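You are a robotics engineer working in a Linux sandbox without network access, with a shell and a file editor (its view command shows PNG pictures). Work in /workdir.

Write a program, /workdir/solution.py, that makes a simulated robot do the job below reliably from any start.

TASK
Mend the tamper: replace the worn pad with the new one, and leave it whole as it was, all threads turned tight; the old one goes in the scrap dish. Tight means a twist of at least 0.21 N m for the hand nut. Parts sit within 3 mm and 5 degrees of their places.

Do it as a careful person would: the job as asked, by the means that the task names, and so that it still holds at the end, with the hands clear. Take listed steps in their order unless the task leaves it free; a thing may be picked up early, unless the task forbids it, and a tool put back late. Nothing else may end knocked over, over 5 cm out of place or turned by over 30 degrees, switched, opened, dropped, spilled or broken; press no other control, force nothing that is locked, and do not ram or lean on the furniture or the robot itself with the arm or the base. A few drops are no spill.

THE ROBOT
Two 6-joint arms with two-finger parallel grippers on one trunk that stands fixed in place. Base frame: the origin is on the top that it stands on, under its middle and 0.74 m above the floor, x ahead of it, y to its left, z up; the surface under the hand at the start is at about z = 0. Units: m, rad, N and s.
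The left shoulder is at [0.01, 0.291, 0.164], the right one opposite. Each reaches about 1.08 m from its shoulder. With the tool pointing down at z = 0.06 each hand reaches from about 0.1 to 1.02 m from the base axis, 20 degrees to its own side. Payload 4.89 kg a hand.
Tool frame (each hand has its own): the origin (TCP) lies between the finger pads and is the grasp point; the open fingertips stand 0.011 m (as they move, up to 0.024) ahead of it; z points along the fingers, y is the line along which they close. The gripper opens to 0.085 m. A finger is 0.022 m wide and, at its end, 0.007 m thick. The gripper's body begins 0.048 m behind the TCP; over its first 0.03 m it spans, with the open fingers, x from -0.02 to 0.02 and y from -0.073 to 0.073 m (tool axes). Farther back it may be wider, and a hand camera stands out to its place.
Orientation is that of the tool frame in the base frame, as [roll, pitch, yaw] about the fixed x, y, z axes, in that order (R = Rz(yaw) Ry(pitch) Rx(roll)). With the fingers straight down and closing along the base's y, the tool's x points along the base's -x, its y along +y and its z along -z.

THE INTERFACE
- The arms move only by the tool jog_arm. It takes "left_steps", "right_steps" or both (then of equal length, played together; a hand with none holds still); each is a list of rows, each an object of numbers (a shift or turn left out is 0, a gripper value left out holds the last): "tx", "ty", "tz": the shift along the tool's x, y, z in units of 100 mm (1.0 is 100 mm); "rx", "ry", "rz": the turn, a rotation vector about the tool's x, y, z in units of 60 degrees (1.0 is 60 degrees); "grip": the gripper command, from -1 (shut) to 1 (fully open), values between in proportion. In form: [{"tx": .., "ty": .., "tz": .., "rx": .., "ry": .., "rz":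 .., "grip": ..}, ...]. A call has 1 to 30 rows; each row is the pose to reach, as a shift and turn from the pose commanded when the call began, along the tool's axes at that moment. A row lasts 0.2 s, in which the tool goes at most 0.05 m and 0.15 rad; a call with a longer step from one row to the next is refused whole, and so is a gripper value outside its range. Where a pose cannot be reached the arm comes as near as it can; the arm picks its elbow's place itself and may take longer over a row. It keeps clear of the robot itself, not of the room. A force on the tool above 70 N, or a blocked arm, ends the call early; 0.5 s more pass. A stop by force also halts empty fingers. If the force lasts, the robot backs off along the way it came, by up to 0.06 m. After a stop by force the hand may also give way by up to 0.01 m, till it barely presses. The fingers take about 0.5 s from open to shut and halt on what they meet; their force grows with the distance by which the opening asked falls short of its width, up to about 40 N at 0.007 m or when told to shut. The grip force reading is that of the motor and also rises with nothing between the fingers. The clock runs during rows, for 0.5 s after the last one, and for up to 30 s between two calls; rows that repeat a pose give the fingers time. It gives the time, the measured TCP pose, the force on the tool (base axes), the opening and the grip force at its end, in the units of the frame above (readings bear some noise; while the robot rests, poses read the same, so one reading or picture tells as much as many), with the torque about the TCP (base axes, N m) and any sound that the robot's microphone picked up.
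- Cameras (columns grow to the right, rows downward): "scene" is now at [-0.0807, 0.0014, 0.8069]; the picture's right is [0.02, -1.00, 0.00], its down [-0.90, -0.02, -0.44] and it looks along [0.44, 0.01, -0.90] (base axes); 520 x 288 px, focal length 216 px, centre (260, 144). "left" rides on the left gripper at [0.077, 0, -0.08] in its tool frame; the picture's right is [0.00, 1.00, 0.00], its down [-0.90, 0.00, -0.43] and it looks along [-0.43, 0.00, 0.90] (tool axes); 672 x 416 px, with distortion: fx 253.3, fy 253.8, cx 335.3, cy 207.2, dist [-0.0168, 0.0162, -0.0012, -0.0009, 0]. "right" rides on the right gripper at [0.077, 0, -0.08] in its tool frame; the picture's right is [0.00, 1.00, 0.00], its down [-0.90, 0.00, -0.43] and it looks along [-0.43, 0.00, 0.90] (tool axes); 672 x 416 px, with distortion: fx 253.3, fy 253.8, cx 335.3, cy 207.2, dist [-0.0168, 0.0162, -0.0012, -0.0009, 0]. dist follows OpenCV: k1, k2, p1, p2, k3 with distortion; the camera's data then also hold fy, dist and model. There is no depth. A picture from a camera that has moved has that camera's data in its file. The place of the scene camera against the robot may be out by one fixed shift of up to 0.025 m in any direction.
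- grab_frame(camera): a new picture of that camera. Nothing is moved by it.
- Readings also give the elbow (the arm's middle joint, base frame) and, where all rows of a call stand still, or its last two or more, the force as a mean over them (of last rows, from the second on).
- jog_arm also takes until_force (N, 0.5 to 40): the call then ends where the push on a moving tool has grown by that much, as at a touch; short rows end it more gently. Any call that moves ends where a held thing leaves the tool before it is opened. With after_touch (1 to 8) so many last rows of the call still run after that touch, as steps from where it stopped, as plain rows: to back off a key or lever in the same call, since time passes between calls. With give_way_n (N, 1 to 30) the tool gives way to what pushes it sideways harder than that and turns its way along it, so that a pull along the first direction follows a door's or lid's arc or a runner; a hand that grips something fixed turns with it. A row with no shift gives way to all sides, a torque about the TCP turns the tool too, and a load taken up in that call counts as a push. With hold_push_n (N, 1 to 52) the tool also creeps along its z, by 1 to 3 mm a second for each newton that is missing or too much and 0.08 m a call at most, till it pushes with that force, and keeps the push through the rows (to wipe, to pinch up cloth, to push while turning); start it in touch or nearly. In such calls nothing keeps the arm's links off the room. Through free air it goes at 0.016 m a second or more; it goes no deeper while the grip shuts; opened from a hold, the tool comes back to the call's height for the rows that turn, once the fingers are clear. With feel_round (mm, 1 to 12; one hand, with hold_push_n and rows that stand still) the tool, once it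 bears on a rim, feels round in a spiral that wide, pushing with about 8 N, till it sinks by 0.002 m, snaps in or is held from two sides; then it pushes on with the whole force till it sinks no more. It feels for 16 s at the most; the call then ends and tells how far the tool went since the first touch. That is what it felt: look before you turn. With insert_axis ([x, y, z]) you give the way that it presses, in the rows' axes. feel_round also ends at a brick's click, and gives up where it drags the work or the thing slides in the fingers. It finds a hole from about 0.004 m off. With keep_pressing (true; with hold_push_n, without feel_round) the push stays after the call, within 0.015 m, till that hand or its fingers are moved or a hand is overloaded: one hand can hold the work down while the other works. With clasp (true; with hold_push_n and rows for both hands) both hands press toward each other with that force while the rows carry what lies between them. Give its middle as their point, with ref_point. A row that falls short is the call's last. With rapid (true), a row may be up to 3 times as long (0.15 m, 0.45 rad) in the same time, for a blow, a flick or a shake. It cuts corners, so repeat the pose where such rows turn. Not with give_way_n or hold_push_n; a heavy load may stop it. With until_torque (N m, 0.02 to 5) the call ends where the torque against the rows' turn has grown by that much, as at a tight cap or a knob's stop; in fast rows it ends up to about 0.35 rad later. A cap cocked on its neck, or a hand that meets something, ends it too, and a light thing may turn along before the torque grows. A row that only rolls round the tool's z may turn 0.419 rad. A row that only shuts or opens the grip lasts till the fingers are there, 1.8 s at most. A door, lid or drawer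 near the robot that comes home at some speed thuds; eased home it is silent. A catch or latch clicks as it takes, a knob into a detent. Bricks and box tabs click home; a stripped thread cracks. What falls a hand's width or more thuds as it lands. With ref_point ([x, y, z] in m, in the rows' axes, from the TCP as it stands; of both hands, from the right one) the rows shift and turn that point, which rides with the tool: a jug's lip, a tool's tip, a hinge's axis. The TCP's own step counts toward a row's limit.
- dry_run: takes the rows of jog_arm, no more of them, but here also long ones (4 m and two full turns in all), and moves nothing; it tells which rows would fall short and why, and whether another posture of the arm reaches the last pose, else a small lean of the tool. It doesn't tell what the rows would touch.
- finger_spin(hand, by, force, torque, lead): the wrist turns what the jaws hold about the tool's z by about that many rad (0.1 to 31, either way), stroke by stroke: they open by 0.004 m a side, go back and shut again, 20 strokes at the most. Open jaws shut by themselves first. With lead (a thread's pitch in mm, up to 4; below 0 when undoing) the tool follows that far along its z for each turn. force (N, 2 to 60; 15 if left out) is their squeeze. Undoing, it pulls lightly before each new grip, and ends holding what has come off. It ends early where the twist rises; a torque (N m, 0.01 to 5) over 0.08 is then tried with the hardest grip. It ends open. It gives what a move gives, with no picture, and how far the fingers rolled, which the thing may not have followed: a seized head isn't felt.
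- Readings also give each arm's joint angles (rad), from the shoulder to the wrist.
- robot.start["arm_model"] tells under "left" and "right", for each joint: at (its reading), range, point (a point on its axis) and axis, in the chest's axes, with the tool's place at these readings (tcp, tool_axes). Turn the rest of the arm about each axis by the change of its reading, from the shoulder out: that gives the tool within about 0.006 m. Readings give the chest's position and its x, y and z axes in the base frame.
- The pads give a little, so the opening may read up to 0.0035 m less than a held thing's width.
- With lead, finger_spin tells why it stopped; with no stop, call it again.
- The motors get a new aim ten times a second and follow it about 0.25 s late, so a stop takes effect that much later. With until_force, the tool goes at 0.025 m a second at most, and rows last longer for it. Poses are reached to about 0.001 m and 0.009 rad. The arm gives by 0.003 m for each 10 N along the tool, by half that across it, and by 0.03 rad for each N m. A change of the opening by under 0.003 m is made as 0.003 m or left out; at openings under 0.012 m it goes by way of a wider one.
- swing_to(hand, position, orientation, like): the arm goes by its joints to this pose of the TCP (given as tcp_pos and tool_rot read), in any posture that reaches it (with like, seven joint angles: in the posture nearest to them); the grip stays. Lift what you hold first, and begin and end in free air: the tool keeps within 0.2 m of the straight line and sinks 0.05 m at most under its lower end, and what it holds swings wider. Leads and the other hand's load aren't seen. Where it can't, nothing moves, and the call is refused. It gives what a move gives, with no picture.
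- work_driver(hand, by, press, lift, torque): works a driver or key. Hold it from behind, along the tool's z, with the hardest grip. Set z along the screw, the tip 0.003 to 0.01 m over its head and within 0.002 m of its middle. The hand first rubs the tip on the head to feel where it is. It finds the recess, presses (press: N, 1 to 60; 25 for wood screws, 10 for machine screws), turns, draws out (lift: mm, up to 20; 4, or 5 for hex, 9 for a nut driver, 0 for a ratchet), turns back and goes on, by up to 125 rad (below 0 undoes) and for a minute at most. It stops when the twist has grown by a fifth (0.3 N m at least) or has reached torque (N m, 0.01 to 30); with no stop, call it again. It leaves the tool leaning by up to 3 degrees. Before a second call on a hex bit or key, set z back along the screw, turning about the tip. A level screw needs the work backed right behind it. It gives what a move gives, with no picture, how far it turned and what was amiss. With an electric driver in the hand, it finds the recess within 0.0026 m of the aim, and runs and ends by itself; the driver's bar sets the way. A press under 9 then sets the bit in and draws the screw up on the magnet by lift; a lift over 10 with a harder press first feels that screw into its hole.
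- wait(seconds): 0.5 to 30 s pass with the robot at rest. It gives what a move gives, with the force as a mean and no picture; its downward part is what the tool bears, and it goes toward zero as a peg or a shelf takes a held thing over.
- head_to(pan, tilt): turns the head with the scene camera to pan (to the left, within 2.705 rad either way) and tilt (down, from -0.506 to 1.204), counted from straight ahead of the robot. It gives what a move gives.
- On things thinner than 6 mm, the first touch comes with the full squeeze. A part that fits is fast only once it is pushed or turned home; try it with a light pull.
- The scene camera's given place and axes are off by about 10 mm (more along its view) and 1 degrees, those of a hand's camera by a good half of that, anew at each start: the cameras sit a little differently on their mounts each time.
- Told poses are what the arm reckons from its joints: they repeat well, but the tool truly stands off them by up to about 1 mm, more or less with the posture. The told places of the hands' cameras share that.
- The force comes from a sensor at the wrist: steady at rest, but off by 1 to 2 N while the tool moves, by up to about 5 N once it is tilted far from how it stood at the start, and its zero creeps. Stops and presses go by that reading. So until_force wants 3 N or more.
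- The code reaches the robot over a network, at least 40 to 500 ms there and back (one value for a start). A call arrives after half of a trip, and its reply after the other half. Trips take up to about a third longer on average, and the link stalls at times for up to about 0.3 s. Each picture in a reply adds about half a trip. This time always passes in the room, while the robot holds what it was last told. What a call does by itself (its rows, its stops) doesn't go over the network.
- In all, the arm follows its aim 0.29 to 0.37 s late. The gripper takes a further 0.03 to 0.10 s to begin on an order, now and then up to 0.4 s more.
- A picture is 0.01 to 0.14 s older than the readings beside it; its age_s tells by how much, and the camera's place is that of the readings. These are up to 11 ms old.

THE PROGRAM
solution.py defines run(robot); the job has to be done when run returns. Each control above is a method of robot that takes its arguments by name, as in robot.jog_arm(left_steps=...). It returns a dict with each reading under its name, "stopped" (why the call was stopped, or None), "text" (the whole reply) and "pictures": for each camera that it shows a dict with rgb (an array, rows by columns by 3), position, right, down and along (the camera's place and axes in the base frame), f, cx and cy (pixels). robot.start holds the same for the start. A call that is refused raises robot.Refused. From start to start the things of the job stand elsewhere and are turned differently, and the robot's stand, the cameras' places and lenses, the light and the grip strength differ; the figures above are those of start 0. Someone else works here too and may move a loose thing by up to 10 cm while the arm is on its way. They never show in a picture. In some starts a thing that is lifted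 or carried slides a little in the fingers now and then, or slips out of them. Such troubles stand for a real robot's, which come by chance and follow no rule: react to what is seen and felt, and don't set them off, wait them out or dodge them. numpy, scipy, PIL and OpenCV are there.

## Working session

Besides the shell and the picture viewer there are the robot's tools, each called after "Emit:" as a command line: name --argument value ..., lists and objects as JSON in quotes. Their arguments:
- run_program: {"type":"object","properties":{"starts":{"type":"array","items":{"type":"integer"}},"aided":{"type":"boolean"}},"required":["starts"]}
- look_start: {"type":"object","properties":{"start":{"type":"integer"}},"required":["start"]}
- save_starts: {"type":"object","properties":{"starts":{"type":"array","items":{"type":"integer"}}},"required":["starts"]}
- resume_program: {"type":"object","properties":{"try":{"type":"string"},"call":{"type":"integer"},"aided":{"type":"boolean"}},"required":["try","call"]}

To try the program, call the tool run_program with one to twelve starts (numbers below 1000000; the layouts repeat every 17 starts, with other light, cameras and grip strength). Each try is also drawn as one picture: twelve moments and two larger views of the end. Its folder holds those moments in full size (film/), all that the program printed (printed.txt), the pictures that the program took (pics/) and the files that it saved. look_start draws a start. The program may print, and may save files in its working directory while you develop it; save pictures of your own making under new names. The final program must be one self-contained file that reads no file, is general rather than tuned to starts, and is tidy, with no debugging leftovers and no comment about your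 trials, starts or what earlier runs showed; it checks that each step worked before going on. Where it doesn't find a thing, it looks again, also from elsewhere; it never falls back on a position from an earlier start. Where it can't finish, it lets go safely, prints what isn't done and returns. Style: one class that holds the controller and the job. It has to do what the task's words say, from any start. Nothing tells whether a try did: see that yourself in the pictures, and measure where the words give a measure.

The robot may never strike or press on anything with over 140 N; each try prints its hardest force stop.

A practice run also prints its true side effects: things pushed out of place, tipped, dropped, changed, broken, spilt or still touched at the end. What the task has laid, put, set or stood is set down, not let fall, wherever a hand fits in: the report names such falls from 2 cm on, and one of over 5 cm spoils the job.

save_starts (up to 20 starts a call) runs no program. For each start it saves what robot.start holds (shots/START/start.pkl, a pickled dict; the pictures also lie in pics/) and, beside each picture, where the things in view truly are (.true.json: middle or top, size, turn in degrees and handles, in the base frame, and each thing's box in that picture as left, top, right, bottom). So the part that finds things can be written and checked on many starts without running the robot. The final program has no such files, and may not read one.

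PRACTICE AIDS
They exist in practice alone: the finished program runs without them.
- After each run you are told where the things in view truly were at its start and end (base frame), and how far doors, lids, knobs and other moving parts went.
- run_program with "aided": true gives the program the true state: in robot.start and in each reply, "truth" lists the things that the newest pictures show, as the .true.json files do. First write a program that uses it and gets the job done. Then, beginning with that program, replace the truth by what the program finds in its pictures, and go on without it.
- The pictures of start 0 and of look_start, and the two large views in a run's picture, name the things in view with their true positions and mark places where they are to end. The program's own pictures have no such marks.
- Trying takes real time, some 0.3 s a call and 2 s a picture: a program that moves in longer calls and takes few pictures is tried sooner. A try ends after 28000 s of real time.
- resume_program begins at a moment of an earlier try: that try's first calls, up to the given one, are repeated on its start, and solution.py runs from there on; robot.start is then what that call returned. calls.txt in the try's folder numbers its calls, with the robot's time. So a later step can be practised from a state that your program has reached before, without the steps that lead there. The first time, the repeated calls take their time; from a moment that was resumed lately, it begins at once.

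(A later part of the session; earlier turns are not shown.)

View /workdir/runs/018_start74/film.png

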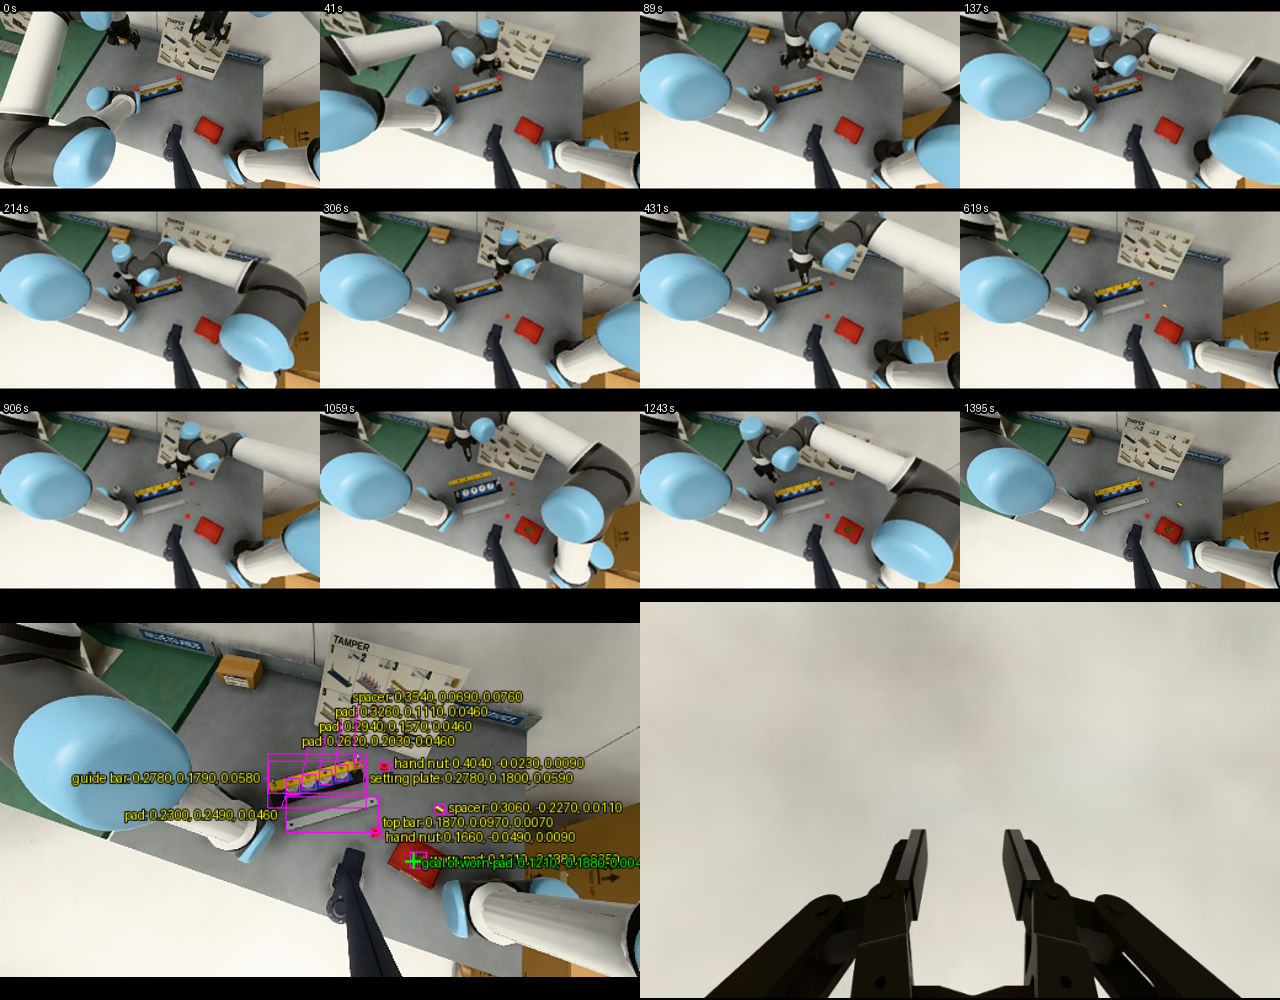

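```bash
cd /workdir; cat /tmp/m2a.txt /tmp/m2b.txt | tail -60; wc -l src/*; ls runs | tail -15
```

```text
3 1 0 done OK 124/2 s [] []
3 2 0 FAILED OK 188/80 s ['lands [0.439 0.09  0.056] 0.97'] ['no way to grip the top bar', 'no way to grip the top bar', 'no way to grip the top bar']
3 4 0 done OK 30/1 s [] []
3 5 0 done OK 67/9 s ['lands [0.336 0.099 0.015] 1.0'] []
3 6 0 FAILED BAD 198/162 s ['lands [0.364 0.024 0.05 ] -0.35'] ['no way to grip the worn pad', 'no way to grip the worn pad', 'no way to grip the worn pad']
3 7 0 done OK 122/25 s ['lands [0.306 0.119 0.028] -0.35'] ['the new pad has to be stood on the']
3 8 0 done OK 58/5 s ['lands [0.207 0.105 0.   ] 1.0'] []
3 10 0 FAILED BAD 172/120 s ['lands [0.356 0.269 0.011] 0.0'] ['no way to grip the spacer', 'no way to grip the spacer', 'no way to grip the spacer']
3 11 0 done OK 29/1 s [] []
3 13 0 FAILED BAD 155/105 s ['lands [0.348 0.129 0.006] 0.72'] ['no way to grip the hand nut', 'no way to grip the hand nut', 'no way to grip the hand nut']
5 1 0 done OK 162/10 s ['lands [ 0.364 -0.054  0.006] 0.72'] []
5 2 0 done OK 63/5 s ['lands [0.24  0.036 0.   ] 1.0'] []
5 4 0 done OK 71/11 s ['lands [ 0.224 -0.13   0.011] 0.0'] []
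5 5 0 done OK 60/5 s ['lands [0.171 0.106 0.   ] 1.0'] []
5 6 0 done OK 32/2 s [] []
5 7 0 done OK 147/35 s ['lands [0.346 0.239 0.042] -0.35'] ['the new pad has to be stood on the', 'the new pad has to be stood on the']
5 8 0 done OK 109/22 s ['lands [0.36  0.104 0.086] 0.94', 'HIT tamper'] ['the guide bar has to be stood on t']
5 10 0 FAILED BAD 219/310 s ['lands [0.417 0.106 0.011] 0.0', 'HIT tamper'] ['the spacer has to be stood on the ', 'the spacer has to be stood on the ', 'the fingers did not close on the s']
5 11 0 FAILED BAD 142/52 s ['lands [0.373 0.061 0.03 ] 1.0'] ['no way to grip the top bar', 'no way to grip the top bar', 'no way to grip the top bar']
5 13 0 FAILED BAD 162/344 s ['lands [0.349 0.149 0.119] -1.0', 'HIT hand nut', 'LEFT ON TOP top bar', 'HIT hand nut', 'HIT tamper', 'HIT leaflet', 'HIT tamper', 'HIT leaflet', 'HIT tamper', 'HIT leaflet', 'HIT tamper', 'HIT leaflet', 'HIT tamper', 'HIT hand nut', 'HIT tamper', 'HIT hand nut', 'HIT tamper', 'HIT hand nut', 'HIT leaflet', 'HIT tamper', 'HIT leaflet', 'HIT tamper', 'HIT leaflet', 'HIT tamper', 'HIT hand nut', 'HIT tamper', 'HIT hand nut', 'HIT tamper', 'HIT hand nut', 'HIT leaflet', 'HIT tamper', 'HIT leaflet', 'HIT tamper', 'HIT leaflet', 'HIT tamper', 'HIT hand nut', 'HIT tamper', 'HIT hand nut', 'HIT tamper', 'HIT hand nut', 'HIT leaflet', 'HIT hand nut', 'HIT tamper', 'HIT spacer', 'HIT tamper', 'HIT guide bar', 'HIT spacer', 'HIT tamper', 'HIT guide bar', 'HIT spacer', 'HIT tamper'] ['the hand nut sticks', 'the hand nut does not catch its th', 'the hand nut touched too early on ']
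7 1 0 FAILED OK 315/156 s ['lands [ 0.135 -0.107  0.017] -1.0'] ['no way to grip the hand nut', 'no way to grip the hand nut', 'no way to grip the hand nut']
7 2 0 FAILED OK 194/52 s ['lands [0.244 0.084 0.02 ] 1.0'] ['no way to grip the top bar', 'no way to grip the top bar', 'no way to grip the top bar']
7 4 0 FAILED OK 185/279 s ['lands [ 0.221 -0.08   0.026] 0.0'] ['no way to grip the spacer', 'no way to grip the spacer', 'no way to grip the spacer']
7 5 0 done OK 86/9 s ['lands [ 0.313 -0.017  0.015] 1.0'] []
7 6 0 FAILED BAD 214/176 s ['lands [ 0.292 -0.085  0.028] -0.35'] ['no way to grip the worn pad', 'no way to grip the worn pad', 'no way to grip the worn pad']
7 7 0 FAILED BAD 287/1304 s ['lands [0.24  0.205 0.042] -0.35'] ['the fingers did not close on the n', 'the fingers did not close on the n', 'the fingers did not close on the n']
7 8 0 done OK 106/8 s ['lands [ 0.342 -0.095  0.015] 1.0'] ['the guide bar has to be stood on t']
7 10 0 FAILED BAD 165/198 s ['lands [0.335 0.171 0.026] 0.0'] ['no way to grip the spacer', 'no way to grip the spacer', 'no way to grip the spacer']
7 11 0 done OK 29/1 s [] []
7 13 0 done OK 134/2 s [] []
9 1 0 done OK 179/39 s ['lands [ 0.397 -0.109  0.015] 0.0'] []
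9 2 0 done OK 74/7 s ['lands [ 0.241 -0.128  0.008] 1.0'] []
9 4 0 done OK 29/1 s [] []
9 5 0 done OK 67/11 s ['lands [ 0.247 -0.001  0.05 ] 0.97', 'HIT pad'] []
9 6 0 done OK 33/2 s [] []
9 7 0 done OK 141/31 s ['lands [ 0.265 -0.021  0.05 ] -0.35'] ['the new pad has to be stood on the', 'the new pad has to be stood on the']
9 8 0 done OK 54/3 s ['lands [0.285 0.053 0.   ] 1.0'] []
9 10 0 done OK 143/41 s ['lands [0.17  0.072 0.011] 0.0'] ['no way to grip the spacer', 'the spacer has to be stood on the ']
9 11 0 done OK 101/17 s ['lands [ 0.272 -0.072  0.098] 0.98'] ['the top bar has to be stood on the']
9 13 0 done OK 271/26 s ['lands [0.204 0.119 0.017] -1.0'] ['the hand nut has to be stood on th', 'the hand nut has to be stood on th']
11 1 0 done OK 125/1 s [] []
11 2 0 done OK 49/3 s ['lands [0.327 0.054 0.   ] 1.0'] []
11 4 0 done OK 29/1 s [] []
11 5 0 FAILED OK 209/73 s ['lands [0.224 0.113 0.037] 0.99'] ['no way to grip the guide bar', 'no way to grip the guide bar', 'no way to grip the guide bar']
11 6 0 done OK 71/17 s ['lands [ 0.259 -0.083  0.028] -0.35'] []
11 7 0 FAILED BAD 210/784 s ['lands [0.22  0.128 0.05 ] -0.35'] ['no way to grip the new pad', 'no way to grip the new pad', 'no way to grip the new pad']
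11 8 0 done OK 94/15 s [] ['the guide bar has to be stood on t']
11 10 0 FAILED BAD 258/497 s ['lands [0.39  0.048 0.011] 0.0'] ['no way to grip the spacer', 'no way to grip the spacer', 'no way to grip the spacer']
11 11 0 done OK 66/5 s ['lands [0.335 0.068 0.   ] 1.0'] []
11 13 0 done OK 134/2 s [] []
13 1 0 done OK 166/17 s ['lands [ 0.218 -0.15   0.017] -1.0'] []
13 2 0 done OK 72/7 s ['lands [0.272 0.092 0.01 ] 1.0'] []
13 4 0 done OK 65/27 s ['lands [ 0.287 -0.19   0.011] 0.0'] []
13 5 0 done OK 70/8 s ['lands [0.383 0.088 0.024] 1.0', 'HIT spacer', 'HIT hand nut'] []
13 6 0 FAILED BAD 171/135 s ['lands [0.272 0.003 0.028] -0.35'] ['no way to grip the worn pad', 'no way to grip the worn pad', 'no way to grip the worn pad']
13 7 0 FAILED BAD 205/713 s ['lands [0.333 0.25  0.028] -0.35'] ['no way to grip the new pad', 'no way to grip the new pad', 'no way to grip the new pad']
13 8 0 done OK 59/5 s ['lands [0.432 0.114 0.   ] 1.0'] []
13 10 0 done OK 131/14 s ['lands [0.259 0.131 0.011] 0.0'] ['the spacer has to be stood on the ', 'the spacer has to be stood on the ']
13 11 0 done OK 29/1 s [] []
13 13 0 done OK 122/2 s [] []
  373 src/a_head.py
   78 src/b0_init.py
  188 src/b_vision.py
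  174 src/c_plan.py
  104 src/d_move.py
  397 src/e_job.py
 1314 total
016_start69
016_start70
017_start70
018_start71
018_start72
018_start73
018_start74
018_start75
018_start76
018_start77
018_start78
018_start79
018_start80
018_start81
018_start82
```

```bash
cd /workdir; cat src/a_head.py src/b0_init.py src/c_plan.py
```

```text
"""Mend the tamper: take it apart, swap the worn pad for the new one, and build it up again.

Every thing is modelled by a few boxes and cylinders. The models are fitted to the outlines in the
hand cameras' pictures, and the arm's ways are planned round them. Poses are 4 x 4 matrices in the
base frame; units are m, rad, N and N m.
"""
from functools import cache
from itertools import chain, compress, islice, pairwise, product
from types import SimpleNamespace as Record

import cv2
import numpy as np
from numpy.linalg import inv, norm
from scipy.linalg import eigvalsh
from scipy.optimize import least_squares
from scipy.spatial.distance import cdist
from scipy.spatial.transform import Rotation

PI = np.pi
UP = np.array([0.0, 0.0, 1.0])
SIDE = {'left': 1, 'right': -1}
X, Y, Z, ROLL, PITCH, YAW = range(6)

# Mixes of red, green and blue in which a thing stands out from the grey table.
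RED = np.array([0.5, -1.0, 0.5])
YELLOW = np.array([0.0, 1.0, -1.0])
BLUE = np.array([-0.6, 0.0, 0.6])
LIGHT = np.array([0.33, 0.33, 0.33])
PAPER = np.array([0.5, 0.5, -0.5])
BROWN = np.array([[0.0, 1.7, -1.7], [1.5, -1.95, 0.45]])  # yellower than red, and redder than yellow

# The table, seen from above, as cells.
CELL = 0.004
PLAN = np.stack(np.meshgrid(np.arange(-0.1, 0.86, CELL), np.arange(-0.6, 0.72, CELL), indexing='ij'), -1)

STUDS = (-0.135, 0.135)
SEATS = (-0.084, -0.028, 0.028, 0.084)
STUD_TOP = 0.118
DISH_FLOOR = 0.004
THREAD_LENGTH = 0.008
LEAD = 0.00125 / (2 * PI)  # how far a nut goes for each radian
SNUG, TIGHT = 0.22, 0.4  # twists that end a stroke on a nut
FIRM = 0.3  # the twist that a nut must be found to bear; 0.21 would do

PINCH = 0.0127  # how far ahead of the TCP the fingers bear on a part
PLAY, LEAST_PLAY = 0.018, 0.006  # how much wider than a part the fingers open
SLIDE = 0.009  # how far a part may have slid down in the fingers
ROLL_LIMIT = 2.95
LEANS = (0.0, 0.3, 0.55, 0.8, -0.4, 1.15)
TURNS = np.arange(-6, 6) * PI / 6
LOOK_HEIGHT = 0.24
STATIONS = ((0.42, 0.2), (0.42, -0.2), (0.32, 0.0), (0.52, 0.4), (0.52, -0.4), (0.58, 0.0))
PERCHES = (0.006, 0.02, 0.04, 0.06, 0.08, 0.1)  # heights at which a fallen part is looked for
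TRIES = 8


def frame(x=0.0, y=0.0, z=0.0, roll=0.0, pitch=0.0, yaw=0.0):
    pose = np.eye(4)
    pose[:3, :3] = Rotation.from_euler('xyz', [roll, pitch, yaw]).as_matrix()
    pose[:3, 3] = x, y, z
    return pose


def carry(pose, points):
    """Points given in a pose's own frame, in the frame that the pose (or each of many) is given in."""
    return points @ np.swapaxes(pose[..., :3, :3], -1, -2) + pose[..., None, :3, 3]


def tool_pose(x, y, z, heading, lean=0.0):
    """Fingers down, the camera toward heading; a lean lifts the camera's side."""
    return frame(x, y, z, PI, -lean, heading)


def raised(pose, by=0.0, to=-np.inf):
    return frame(z=max(by, to - pose[2, 3])) @ pose


def heading_of(pose):
    return np.arctan2(-pose[0, 1], pose[1, 1])


def box(length, width, bottom, top, colour=None, at=np.eye(4), filled=True):
    """A box. With a colour, its outline is looked for; if it is not filled, it is only an outline."""
    half = np.array([length, width, top - bottom]) / 2
    return Record(pose=at @ frame(z=(bottom + top) / 2), half=half, round=False, colour=colour, filled=filled,
                  corners=half * list(product((-1, 1), repeat=3)))


def drum(diameter, bottom, top, colour=None, at=np.eye(4), filled=True):
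    solid = box(diameter, diameter, bottom, top, colour, at, filled)
    solid.round = True
    solid.corners = solid.half * [(np.cos(a), np.sin(a), end) for a in np.arange(48) * PI / 24 for end in (-1, 1)]
    return solid


def holes(diameter, height, colour, places=(0.0,)):
    return [drum(diameter, height, height, -colour, frame(x), filled=False) for x in places]


def thing(name, solids, tilts=(0.0,), round=False, width=None, pinch=None, good_fit=0.43):
    """A model. It may lie at about any of its tilts; a part is gripped across its width at the height pinch."""
    return Record(name=name, solids=solids, tilts=tilts, round=round, width=width, pinch=pinch,
                  good_fit=good_fit, pose=None, home=None, on_tamper=None)


def plate_model():
    solids = [box(0.319, 0.0897, 0, 0.015, -LIGHT), box(0.2356, 0.0642, 0.015, 0.022, BLUE)]
    for x in STUDS:
        solids += [drum(0.02, 0.015, 0.052, at=frame(x)), drum(0.009, 0.052, STUD_TOP, at=frame(x))]
    return thing('tamper', solids, good_fit=0.28)


def nut_model():
    solids = [drum(0.0297, 0.0067, 0.017, RED), drum(0.016, 0, 0.0067), *holes(0.0078, 0.017, RED)]
    return thing('hand nut', solids, (0.0, 0.77, PI / 2, PI), True, 0.03, 0.0133)


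def spacer_model():
    solids = [drum(0.022, 0, 0.024, YELLOW), *holes(0.011, 0.024, LIGHT)]
    return thing('spacer', solids, (0.0, 0.6, PI / 2), True, 0.022, 0.015)


def pad_model(name, colour):
    solids = [drum(0.0435, 0.0186, 0.0187, colour, filled=False), drum(0.044, 0, 0.0187), drum(0.014, 0.0187, 0.061)]
    return thing(name, solids, (0.0, 0.4, PI / 2, 1.93), True, 0.014, 0.042)


def top_bar_model():
    solids = [box(0.304, 0.03, 0.0139, 0.014, LIGHT, filled=False), box(0.304, 0.03, 0, 0.014),
              *holes(0.0104, 0.014, LIGHT, STUDS)]
    return thing('top bar', solids, width=0.03, pinch=0.0133)


def guide_bar_model():
    solids = [box(0.304, 0.03, 0, 0.012, YELLOW), *holes(0.0092, 0.012, YELLOW, STUDS),
              *holes(0.015, 0.012, YELLOW, SEATS)]
    return thing('guide bar', solids, width=0.03, pinch=0.0128)


def dish_model():
    solids = [box(0.139, 0.1095, 0, 0.026, RED, filled=False), box(0.139, 0.1095, 0, DISH_FLOOR)]
    for side in (-1, 1):
        solids += [box(0.004, 0.1095, 0, 0.026, at=frame(x=side * 0.0675)),
                   box(0.139, 0.004, 0, 0.026, at=frame(y=side * 0.0528))]
    return thing('scrap dish', solids)


def leaflet_model():
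    return thing('leaflet', [box(0.42, 0.002, 0, 0.305, PAPER, frame(y=-0.096, roll=-0.518)),
                             box(0.42, 0.002, 0, 0.268, at=frame(y=0.096, roll=0.152)),
                             box(0.42, 0.19, 0, 0.001)], good_fit=0.28)


def robot_model(shoulders):
    solids = [drum(0.11, 0, 0.12), box(0.2, 0.08, 0.05, 0.8, at=frame(-0.07))]
    for x, y, z in shoulders:
        solids += [drum(0.16, 0, 0.1, at=frame(x, y)), drum(0.13, 0.1, z + 0.08, at=frame(x, y))]
    return thing('robot', solids)


def upright(item):
    return item.pose[2, 2] > 0.95


def on_end(item):
    """Whether a thing is round and has its axis plumb, so that its heading does not matter."""
    return item.round and abs(item.pose[2, 2]) > 0.95


def askew(part):
    """Whether a part lies any other way than in its place on the tamper or upright on the table."""
    return part.on_tamper is None and (part.pose[2, 3] > 0.001 or part.pose[2, 2] < 0.9999)


def stances(part):
    """The tilts at which a part may be set down: upright and, for one that has toppled, on its side."""
    return [0.0] if upright(part) else [0.0, max(tilt for tilt in part.tilts if tilt < PI)]


def colour_of(item, solid):
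    """The colour in which a solid's outline shows, if any. A toppled part shows as a whole."""
    if item.round and not upright(item):
        return item.solids[0].colour if solid.filled else None
    return solid.colour


def bounds(item, pose):
    corners = np.vstack([carry(pose @ solid.pose, solid.corners) for solid in item.solids])
    return corners.min(0), corners.max(0)


def resting(item, tilt, height=0.0):
    """The pose in which a thing, tilted so far, rests at this height above the origin."""
    low, high = bounds(item, frame(pitch=tilt))
    return frame(-(low[0] + high[0]) / 2, z=height - low[2], pitch=tilt)


def distance(points, things):
    """How far each point is from the nearest of the things, 0.15 m at most; below 0 inside of one."""
    flat = points.reshape(-1, 3)
    low, high = flat.min(0), flat.max(0)
    nearest = np.full(len(flat), 0.15)
    for item in things:
        for solid in item.solids:
            pose = item.pose @ solid.pose
            middle = pose[:3, 3]
            if not solid.filled or norm(middle - middle.clip(low, high)) > norm(solid.half) + 0.15:
                continue
            x, y, z = np.abs(pose[:3, :3].T @ (flat - middle).T)
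            if solid.round:
                out = np.array([np.hypot(x, y) - solid.half[0], z - solid.half[2]])
            else:
                out = np.array([x, y, z]) - solid.half[:, None]
            nearest = np.minimum(nearest, norm(out.clip(0), axis=0) + out.max(0).clip(None, 0))
    return nearest.reshape(points.shape[:-1])


def hidden(points, eye, things):
    """Whether one of the things stands between each point and the eye."""
    result = np.zeros(len(points), bool)
    for item in things:
        for solid in item.solids:
            if not solid.filled:
                continue
            half = solid.half - 0.0004
            back = inv(item.pose @ solid.pose)
            start = carry(back, points)
            way = carry(back, eye[None]) - start + 1e-12
            enter, leave = np.sort([(-half - start) / way, (half - start) / way], 0)
            if solid.round:
                square = (way[:, :2] ** 2).sum(1)
                nearest = -(way * start)[:, :2].sum(1) / square
                chord = np.sqrt((nearest ** 2 - ((start[:, :2] ** 2).sum(1) - half[0] ** 2) / square).clip(0))
                enter[:, 0], leave[:, 0] = nearest - chord, nearest + chord
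            result |= enter.max(1).clip(0) < leave.min(1).clip(None, 1)
    return result


def gripper_balls(gap):
    """The gripper with its camera as balls (x, y, z, radius) in the tool frame."""
    tip = 0.024 - 0.013 * (gap / 0.085) ** 2.2
    balls = [(0, 0, z, 0.04) for z in (-0.095, -0.135, -0.175)]
    balls += [(0.078, 0, -0.1, 0.032), (0.05, 0, -0.125, 0.03), (-0.04, 0, -0.097, 0.023)]
    for side in (-1, 1):
        balls += [(x, side * (gap / 2 + 0.004), tip - z, 0.0055)
                  for x in (-0.0065, 0, 0.0065) for z in np.arange(0.0045, 0.04, 0.007)]
        balls += [(0, side * (gap / 2 + 0.016), tip - 0.046, 0.017), (0, side * (gap / 3 + 0.026), tip - 0.068, 0.021),
                  (0, side * 0.036, -0.08, 0.024)]
    return np.array(balls)


def load_balls(part):
    """A part as balls (x, y, z, radius) in its own frame."""
    balls = []
    for solid in part.solids:
        radius = solid.half[1]
        ends = np.diag(solid.half - radius)[solid.half.argmax()]
        if solid.filled:
            for share in np.linspace(-1, 1, 1 + int(np.ceil(2 * norm(ends) / radius))):
                balls.append([*solid.pose[:3, 3] + share * ends, radius])
    return np.array(balls)


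def plausible(item, pose, others, views):
    """Whether a thing can lie in a pose: outside of the others, and borne by a level one of them or by the table."""
    if item.width and not any(coloured(item, pose, view) for view in views):
        return False
    middle = carry(pose, item.solids[0].pose[None, :3, 3])
    balls = load_balls(item)
    level = [other for other in others if other.name not in ('leaflet', 'robot')]
    nearest = (distance(carry(pose, balls[:, :3]), level) - balls[:, 3]).min()
    foot = bounds(item, pose)[0][2]
    return distance(middle, others)[0] > 0.004 and foot > -0.005 and (foot < 0.005 or nearest < 0.012)


def camera_of(view):
    return view.told @ view.mount


def project(view, points, remount=np.eye(4)):
    """The pixels at which a view shows points; remount is a trial change of the camera's seat."""
    local = carry(inv(camera_of(view) @ remount), points)
    depth = np.where(local[..., 2] > 0.005, local[..., 2], np.nan)
    x, y = local[..., 0] / depth, local[..., 1] / depth
    k1, k2, p1, p2, k3 = view.dist
    r2 = x * x + y * y
    radial = 1 + r2 * (k1 + r2 * (k2 + r2 * k3))
    bent = np.stack([x * radial + 2 * p1 * x * y + p2 * (r2 + 2 * x * x),
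                     y * radial + 2 * p2 * x * y + p1 * (r2 + 2 * y * y)], -1)
    return bent * view.focal + view.centre


def colours_at(view, pixels):
    """The colours at a table of pixels; not a number outside of the picture."""
    where = np.nan_to_num(pixels, nan=-9).clip(-9, 9999).astype(np.float32)
    return cv2.remap(view.rgb, where, None, cv2.INTER_LINEAR, borderValue=(np.nan,) * 3)


def strength(colours, mix):
    """How much the colours have of a mix, or of the weakest of several."""
    return np.minimum.reduce([colours @ row for row in np.atleast_2d(mix).astype(np.float32)])


def coloured(part, pose, view):
    """Whether a view shows a part's own colour where the part would be in this pose."""
    solid = next(solid for solid in part.solids if solid.filled)
    colours = colours_at(view, project(view, carry(pose @ solid.pose, 0.7 * solid.corners))[None])[0]
    return np.mean(strength(colours - 1, part.solids[0].colour) > 0.1) > 0.25


def from_above(view, height):
    """The view as a plan of the table, true for all that lies at this height."""
    return colours_at(view, project(view, np.dstack([PLAN, np.full(PLAN.shape[:2], height)])))


def walk_round(corners, flat, count):
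    """Evenly spread points on the outline that corners have when they are seen at the places flat.

    Also gives, for each point, one just ahead of it.
    """
    hull = cv2.convexHull(flat.astype(np.float32), returnPoints=False).ravel()
    hull = np.append(hull, hull[0])
    run = np.append(0, norm(np.diff(np.arctan(flat[hull]), axis=0), axis=1).cumsum())
    count = count or int(np.clip(run[-1] / 0.008, 16, 160))
    stations = (np.arange(count) + 0.5) * run[-1] / count
    return [np.stack([np.interp(stations + lead, run, axis) for axis in corners[hull].T], -1)
            for lead in (0, run[-1] * 1e-4)]


def outward(points, ahead):
    step = ahead[:, :2] - points[:, :2]
    return step[:, ::-1] * (1, -1) / norm(step, axis=1, keepdims=True)


def find_edges(view, colour, pixels, normals, reach):
    """How far along each normal the colour falls off most steeply; not a number where it does not."""
    steps = np.arange(-reach - 1, reach + 1.01, 0.25)
    profile = strength(colours_at(view, pixels[:, None] + steps[:, None] * normals[:, None]), colour)
    fall = np.nan_to_num(profile[:, :-6] - profile[:, 6:])
    fall = (fall[:, :-2] + fall[:, 1:-1] + fall[:, 2:]) / 3
    best = fall.argmax(1)
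    inner = best.clip(1, fall.shape[1] - 2)
    before, peak, after = (fall[np.arange(len(fall)), inner + shift] for shift in (-1, 0, 1))
    offset = steps[inner + 4] + 0.125 * (before - after) / np.minimum(before - 2 * peak + after, -1e-9)
    return np.where((best == inner) & (peak > 0.06), offset, np.nan)


def likely_poses(things, view, turns):
    """Shifts and turns on the table that lay the things' outlines on colour steps in the view, best first."""
    plan_at = cache(lambda centimetres: from_above(view, centimetres / 100))
    score = np.zeros((len(turns), *PLAN.shape[:2]), np.float32)
    for item in things:
        for solid in item.solids:
< truncated lines 354-367 >
...CELL).astype(int)
                    sheet += np.fmax(np.roll(inside, near, (0, 1)) - np.roll(outside, far, (0, 1)), 0).clip(0, 0.2)
    best = cv2.GaussianBlur(score.max(0), (3, 3), 0.6)
    for _ in range(30):
        cell = np.unravel_index(best.argmax(), best.shape)
        best[norm(PLAN - PLAN[cell], axis=-1) < 0.03] = 0
        yield frame(*PLAN[cell], yaw=turns[score[:, cell[0], cell[1]].argmax()])


class Mender:
    """The controller and the job. A step that goes wrong raises RuntimeError and is tried again."""

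    def __init__(self, robot):
        self.robot = robot
        self.reading = start = robot.start
        self.hand = 'left'  # the hand at work; the other one is parked
        self.held = None
        self.grasp = None  # the held part's pose in the tool frame
        self.view = None  # the newest one
        self.setback = None  # what went wrong last, till the hand has got clear of it
        self.failures = 0  # in the step at hand
        self.chance = np.random.default_rng(0)
        self.grey = {}
        self.mount = {hand: np.eye(4) for hand in SIDE}  # how each camera sits off its told place
        self.calibrated = set()
        self.camera_to_tool = {hand: inv(self.camera_pose(start['pictures'][hand])) @ self.tool(hand) for hand in SIDE}
        self.shoulder = {hand: np.add(start['chest position'], start['arm_model'][hand]['point'][0]) for hand in SIDE}
        self.parking = {hand: tool_pose(0.5, 0.2 * side, 0.8, PI, -1.0) for hand, side in SIDE.items()}
        self.bare = None
        self.reserved = {}

        self.body = robot_model(self.shoulder.values())
        self.body.pose = np.eye(4)
        self.tamper, self.dish, self.leaflet = plate_model(), dish_model(), leaflet_model()
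        self.new_pad = pad_model('new pad', LIGHT)
        self.pads = [self.mounted(pad_model('pad', LIGHT), x, 0.015) for x in SEATS]
        self.guide_bar = self.mounted(guide_bar_model(), 0, 0.052)
        self.spacers = [self.mounted(spacer_model(), x, 0.064) for x in STUDS]
        self.top_bar = self.mounted(top_bar_model(), 0, 0.088)
        self.nuts = [self.mounted(nut_model(), x, 0.102) for x in STUDS]
        self.parts = [self.new_pad, *self.pads, self.guide_bar, *self.spacers, self.top_bar, *self.nuts]

    # What is where

    @staticmethod
    def mounted(part, x, z):
        part.home = part.on_tamper = frame(x, 0, z)
        return part

    def known(self):
        return [item for item in (self.body, self.tamper, self.dish, self.leaflet, *self.parts) if item.pose is not None]

    def put(self, item, pose):
        """Note where a thing is. The parts on the tamper go where the tamper goes."""
        item.pose = pose
        for part in self.parts:
            if part.on_tamper is not None:
                part.pose = None if self.tamper.pose is None else self.tamper.pose @ part.on_tamper

    def seat(self, part, on_tamper):
        part.on_tamper = on_tamper
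        self.put(self.tamper, self.tamper.pose)

    def dropped_in(self, part):
        """Where on the tamper a part comes to rest that is let go above its place."""
        return raised(part.home, THREAD_LENGTH if part.name == 'hand nut' else 0)

    def lose(self):
        """Note that the held part has fallen: into its place if it was on its way in or out, else on the table."""
        part, self.held = self.held, None
        low = part.pose[2, 3] < STUD_TOP + 0.005
        part.pose = frame(*part.pose[:2, 3], yaw=heading_of(part.pose))
        if low and part.home is not None and norm((self.tamper.pose @ part.home - part.pose)[:2, 3]) < 0.005:
            self.seat(part, self.dropped_in(part))
        return RuntimeError(f'the {part.name} slipped out of the fingers')

    def hands(self):
        """The hands that may take over."""
        return [self.hand] if self.held else list(SIDE)

    def read(self, name, hand=None):
        return self.reading[f'{hand or self.hand}_{name}']

    def tool(self, hand=None):
        return frame(*self.read('tcp_pos', hand), *self.read('tool_rot', hand))

    # Planning

    def arm(self, hand, poses):
        """For each tool pose: balls round the arm's links, the wrist's roll, and whether the arm can take it."""
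        side, shoulder = SIDE[hand], self.shoulder[hand]
        axis = poses[:, :3, 2]
        wrist = poses[:, :3, 3] - 0.242 * axis
        x, y, _ = (wrist - shoulder).T
        radius = np.hypot(x, y).clip(0.134)
        azimuth = np.arctan2(y, x) + side * np.arcsin(0.1333 / radius)
        ahead = np.stack([np.cos(azimuth), np.sin(azimuth), 0 * azimuth], 1)
        inward = side * np.cross(ahead, UP)
        link = side * np.cross(inward, axis)
        link /= norm(link, axis=1, keepdims=True)
        forearm_end = wrist - 0.1 * link - 0.127 * inward
        reach, rise = ((forearm_end - shoulder) * ahead).sum(1), forearm_end[:, 2] - shoulder[2]
        span = np.hypot(reach, rise)
        slope = np.arctan2(rise, reach) + np.arccos(((0.425 ** 2 + span ** 2 - 0.392 ** 2) / (0.85 * span)).clip(-1, 1))
        elbow = shoulder + 0.425 * (np.cos(slope)[:, None] * ahead + np.sin(slope)[:, None] * UP)
        centres = ([shoulder + out * inward for out in (0.07, 0.11, 0.15)]
                   + [shoulder + 0.138 * inward + share * (elbow - shoulder) for share in (0.2, 0.4, 0.6, 0.8, 1)]
                   + [elbow + share * (forearm_end - elbow) for share in (0.25, 0.5, 0.75, 1)]
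                   + [wrist - 0.1 * link, wrist])
        roll = np.arctan2((poses[:, :3, 1] * link).sum(1), -(poses[:, :3, 0] * link).sum(1))
        able = (radius > 0.228) & (span < 0.805) & (np.abs(roll) < ROLL_LIMIT) & (axis[:, 2] < -0.3)
        return Record(centres=np.stack(centres, 1), radii=np.array([0.08] * 3 + [0.06] * 11), roll=roll, able=able)

    def clearance(self, hand, poses, gap, skip=None, laden=False):
        """For each tool pose, the room left round the arm, the gripper and, if laden, the held part."""
        poses = np.asarray(poses)
        things = [item for item in self.known() if item is not skip and item is not self.held]
        arm = self.arm(hand, poses)
        other = next(name for name in SIDE if name != hand)
        parked = self.arm(other, self.parking[other][None])
        balls = gripper_balls(gap)
        if laden and self.held:
            load = load_balls(self.held)
            balls = np.vstack([balls, np.hstack([carry(self.grasp, load[:, :3]), load[:, 3:]])])
        centres, radii = carry(poses, balls[:, :3]), balls[:, 3]
        links = np.hstack([arm.centres[:, :7], parked.centres.repeat(len(poses), 0)])
        apart = norm(centres[:, :, None] - links[:, None], axis=3) - np.append(arm.radii[:7], parked.radii)
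        over_table = np.where(radii > 0.01, centres[..., 2], np.inf)
        room = (np.minimum.reduce([distance(centres, things), apart.min(2), over_table]) - radii).min(1)
        things = [item for item in things if item is not self.body]
        arm_room = (np.minimum(distance(arm.centres, things), arm.centres[..., 2]) - arm.radii).min(1)
        return np.where(arm.able, np.minimum(room, arm_room), -1)

    def line(self, hand, start, end, step=0.04):
        """Tool poses, a row apart, straight from start to end; the wrist rolls the way round that is open to it."""
        normal = np.cross(start[:3, 2], end[:3, 2])
        swing = normal * np.arctan2(norm(normal), start[:3, 2] @ end[:3, 2]) / max(norm(normal), 1e-9)
        twist = heading_of((Rotation.from_rotvec(swing).as_matrix() @ start[:3, :3]).T @ end[:3, :3])
        shift = end[:3, 3] - start[:3, 3]
        for turn in (twist, twist - np.copysign(2 * PI, twist)):
            count = int(np.ceil(max(norm(shift) / step, np.hypot(norm(swing), turn) / 0.125, 1)))
            share = np.arange(1, count + 1)[:, None] / count
            poses = np.tile(np.eye(4), (count, 1, 1))
            poses[:, :3, :3] = (Rotation.from_rotvec(share * swing).as_matrix() @ start[:3, :3]
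                                @ Rotation.from_rotvec(share * turn * UP).as_matrix())
            poses[:, :3, 3] = start[:3, 3] + share * shift
            if np.abs(np.diff(self.arm(hand, np.array([start, *poses])).roll)).max() < PI:
                break
        return list(poses)

    def route(self, hand, start, end):
        """Tool poses from start to end that keep clear of everything, or None."""
        gap = self.read('finger_gap', hand)
        at_start, at_end = self.clearance(hand, [start, end], gap, laden=True)
        if at_end < 0:
            return None
        ways = [[]]
        for height in (0.19, 0.28, 0.42):
            first, last = raised(start, to=height), raised(end, to=height)
            ways.append([first, last])
            for pose in (first, last):
                ways.append([first, frame(*(0.34, 0.05 * SIDE[hand]) - pose[:2, 3]) @ pose, last])
        best, most = None, 0.004
        for way in ways:
            legs = [(a, b) for a, b in pairwise([start, *way, end]) if not np.allclose(a, b)] or [(start, end)]
            poses = [pose for a, b in legs for pose in (*self.line(hand, a, b), b)][:-1]
            passed = [pose for a, b in legs for pose in self.line(hand, a, b, 0.012)]
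            room = self.clearance(hand, passed, gap, laden=True).min()
            if room > min(0.012, at_start, at_end) - 0.002:
                return poses
            if room > most:
                best, most = poses, room
        return best

    def ranked(self, options, gap, skip=None):
        """Those options (cost, hand, tool pose) that are clear, as (hand, tool pose), the handiest first.

        When a step keeps failing, chance gets a say in the order, so that other ways are tried.
        """
        scored, whim = [], 0.7 * np.clip(self.failures - 1, 0, 2)
        for hand in SIDE:
            own = [(cost, pose) for cost, name, pose in options if name == hand]
            if not own:
                continue
            costs, poses = map(np.array, zip(*own))
            room = self.clearance(hand, poses, gap, skip)
            rolls = self.arm(hand, np.array([self.tool(hand), *poses])).roll
            far = norm(poses[:, :3, 3] - self.shoulder[hand], axis=1)
            costs = (costs + 60 * (0.015 - room).clip(0) + 0.08 * np.abs(rolls[1:] - rolls[0]) + 0.04 * np.abs(rolls[1:])
                     + 6 * (far - 0.68).clip(0) + 6 * (0.28 - far).clip(0) + 0.5 * (hand != self.hand))
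            costs += whim * (self.chance.random() + self.chance.random(len(costs)))
            scored += [(cost, hand, pose) for cost, pose, free in zip(costs, poses, room) if free > 0.001]
        return [(hand, pose) for _, hand, pose in sorted(scored, key=lambda entry: entry[0])]

    def grips(self, part, gap):
        """Tool poses that grip a part with the fingers closing level, each with its cost."""
        if on_end(part):
            headings = heading_of(self.tamper.pose) + TURNS
        else:
            headings = heading_of(part.pose) + np.array([0, PI])
        x, y, z = carry(part.pose, part.pinch * UP[None])[0]
        balls = gripper_balls(gap)
        for heading, lean, higher in product(headings, LEANS, (0, 0.004) if askew(part) else (0,)):
            least = 0.0025 + 0.01 * np.cos(lean) + 0.011 * abs(np.sin(lean))
            pose = tool_pose(x, y, max(z, least) + higher, heading, lean) @ frame(z=-PINCH)
            if (distance(carry(pose, balls[:, :3]), [part]) > balls[:, 3]).all():
                yield 2.5 * abs(lean) + 200 * higher, pose

    def spots(self, part, near):
        """Upright poses for a part on the bare table, well clear of all else, each with its cost; best first."""
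        turns = [0.0] if part.round else TURNS
        cells = PLAN[::6, ::6].reshape(-1, 2)
        cells = cells[(cells[:, 0] > 0.1) & (cells[:, 0] < 0.62) & (np.abs(cells[:, 1]) < 0.45)]
        poses = np.repeat([frame(yaw=heading_of(part.pose) + turn) for turn in turns], len(cells), 0)
        poses[:, :2, 3] = np.tile(cells, (len(turns), 1))
        balls = load_balls(part)[::2]
        points = carry(poses, balls[:, :3])
        others = [item for item in self.known() if item is not part]
        others += [ghost for name, ghost in self.reserved.items() if name != part.name]
        room = (distance(points, others) - balls[:, 3]).min(1)
        index = np.rint((points[..., :2] - PLAN[0, 0]) / CELL).astype(int).clip(0, np.array(PLAN.shape[:2]) - 1)
        usable = (room > 0.018) & self.bare[index[..., 0], index[..., 1]].all(1)
        cramped = (0.3 - cdist(poses[:, :2, 3], [shoulder[:2] for shoulder in self.shoulder.values()])).clip(0).sum(1)
        cramped += (0.18 - norm(poses[:, :2, 3], axis=1)).clip(0)
        costs = (3 * norm(poses[:, :2, 3] - near[:2, 3], axis=1) + 15 * (0.055 - room).clip(0) + 15 * cramped
                 + 0.15 * np.abs(np.repeat(turns, len(cells))))
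        return [(costs[i], poses[i]) for i in costs.argsort() if usable[i]]

    def places(self, part, target, tilt):
        """Poses in which a part may end on the tamper, in the dish or (with no target) on the table, with costs.

        A part that is laid on its side on the table is left with room to take it again from its top end.
        """
        if target is self.tamper:
            places = [(0, target.pose @ part.home)]
        elif target is self.dish:
            places = [(40 * abs(x), target.pose @ frame(x, 0, DISH_FLOOR)) for x in (0, 0.025, -0.025)]
        else:
            places = self.spots(part, part.pose if part.home is None else self.tamper.pose @ part.home)
            places = places[:12] + places[12:400:12]
        places = [(cost, pose @ frame(yaw=turn)) for cost, pose in places for turn in (TURNS if part.round else [0])]
        if places and tilt and target is None:
            regrips = [pose @ tool_pose(0.02, 0, 0.03, PI, max(LEANS)) for _, pose in places]
            room = np.maximum(*(self.clearance(hand, regrips, part.width + PLAY, part) for hand in SIDE))
            places = compress(places, room > 0.005)
        rest = resting(part, tilt)
        return [(cost + 4 * tilt, pose @ rest) for cost, pose in places]

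    def stroke(self, hand, pose, sense):
        """How far the wrist can roll round the nut at this tool pose, clockwise or (sense -1) the other way."""
        nut = min(self.nuts, key=lambda nut: norm(nut.pose[:3, 3] - pose[:3, 3]))
        poses = [raised(pose, 0.003) @ frame(yaw=sense * 0.19 * step) for step in range(31)]
        clear = self.clearance(hand, poses, nut.width + PLAY, nut) > 0.002
        return 0.19 * max(np.append(clear, False).argmin() - 1, 5)

    def for_turning(self, options, sense):
        """Those options that are plumb and leave room to turn a nut; the shorter the stroke, the higher the cost."""
        options = [(self.stroke(hand, pose, sense), hand, pose) for _, hand, pose in options if pose[2, 2] < -0.999]
        return [(-0.8 * stroke, hand, pose) for stroke, hand, pose in options if stroke > 1.8]
```

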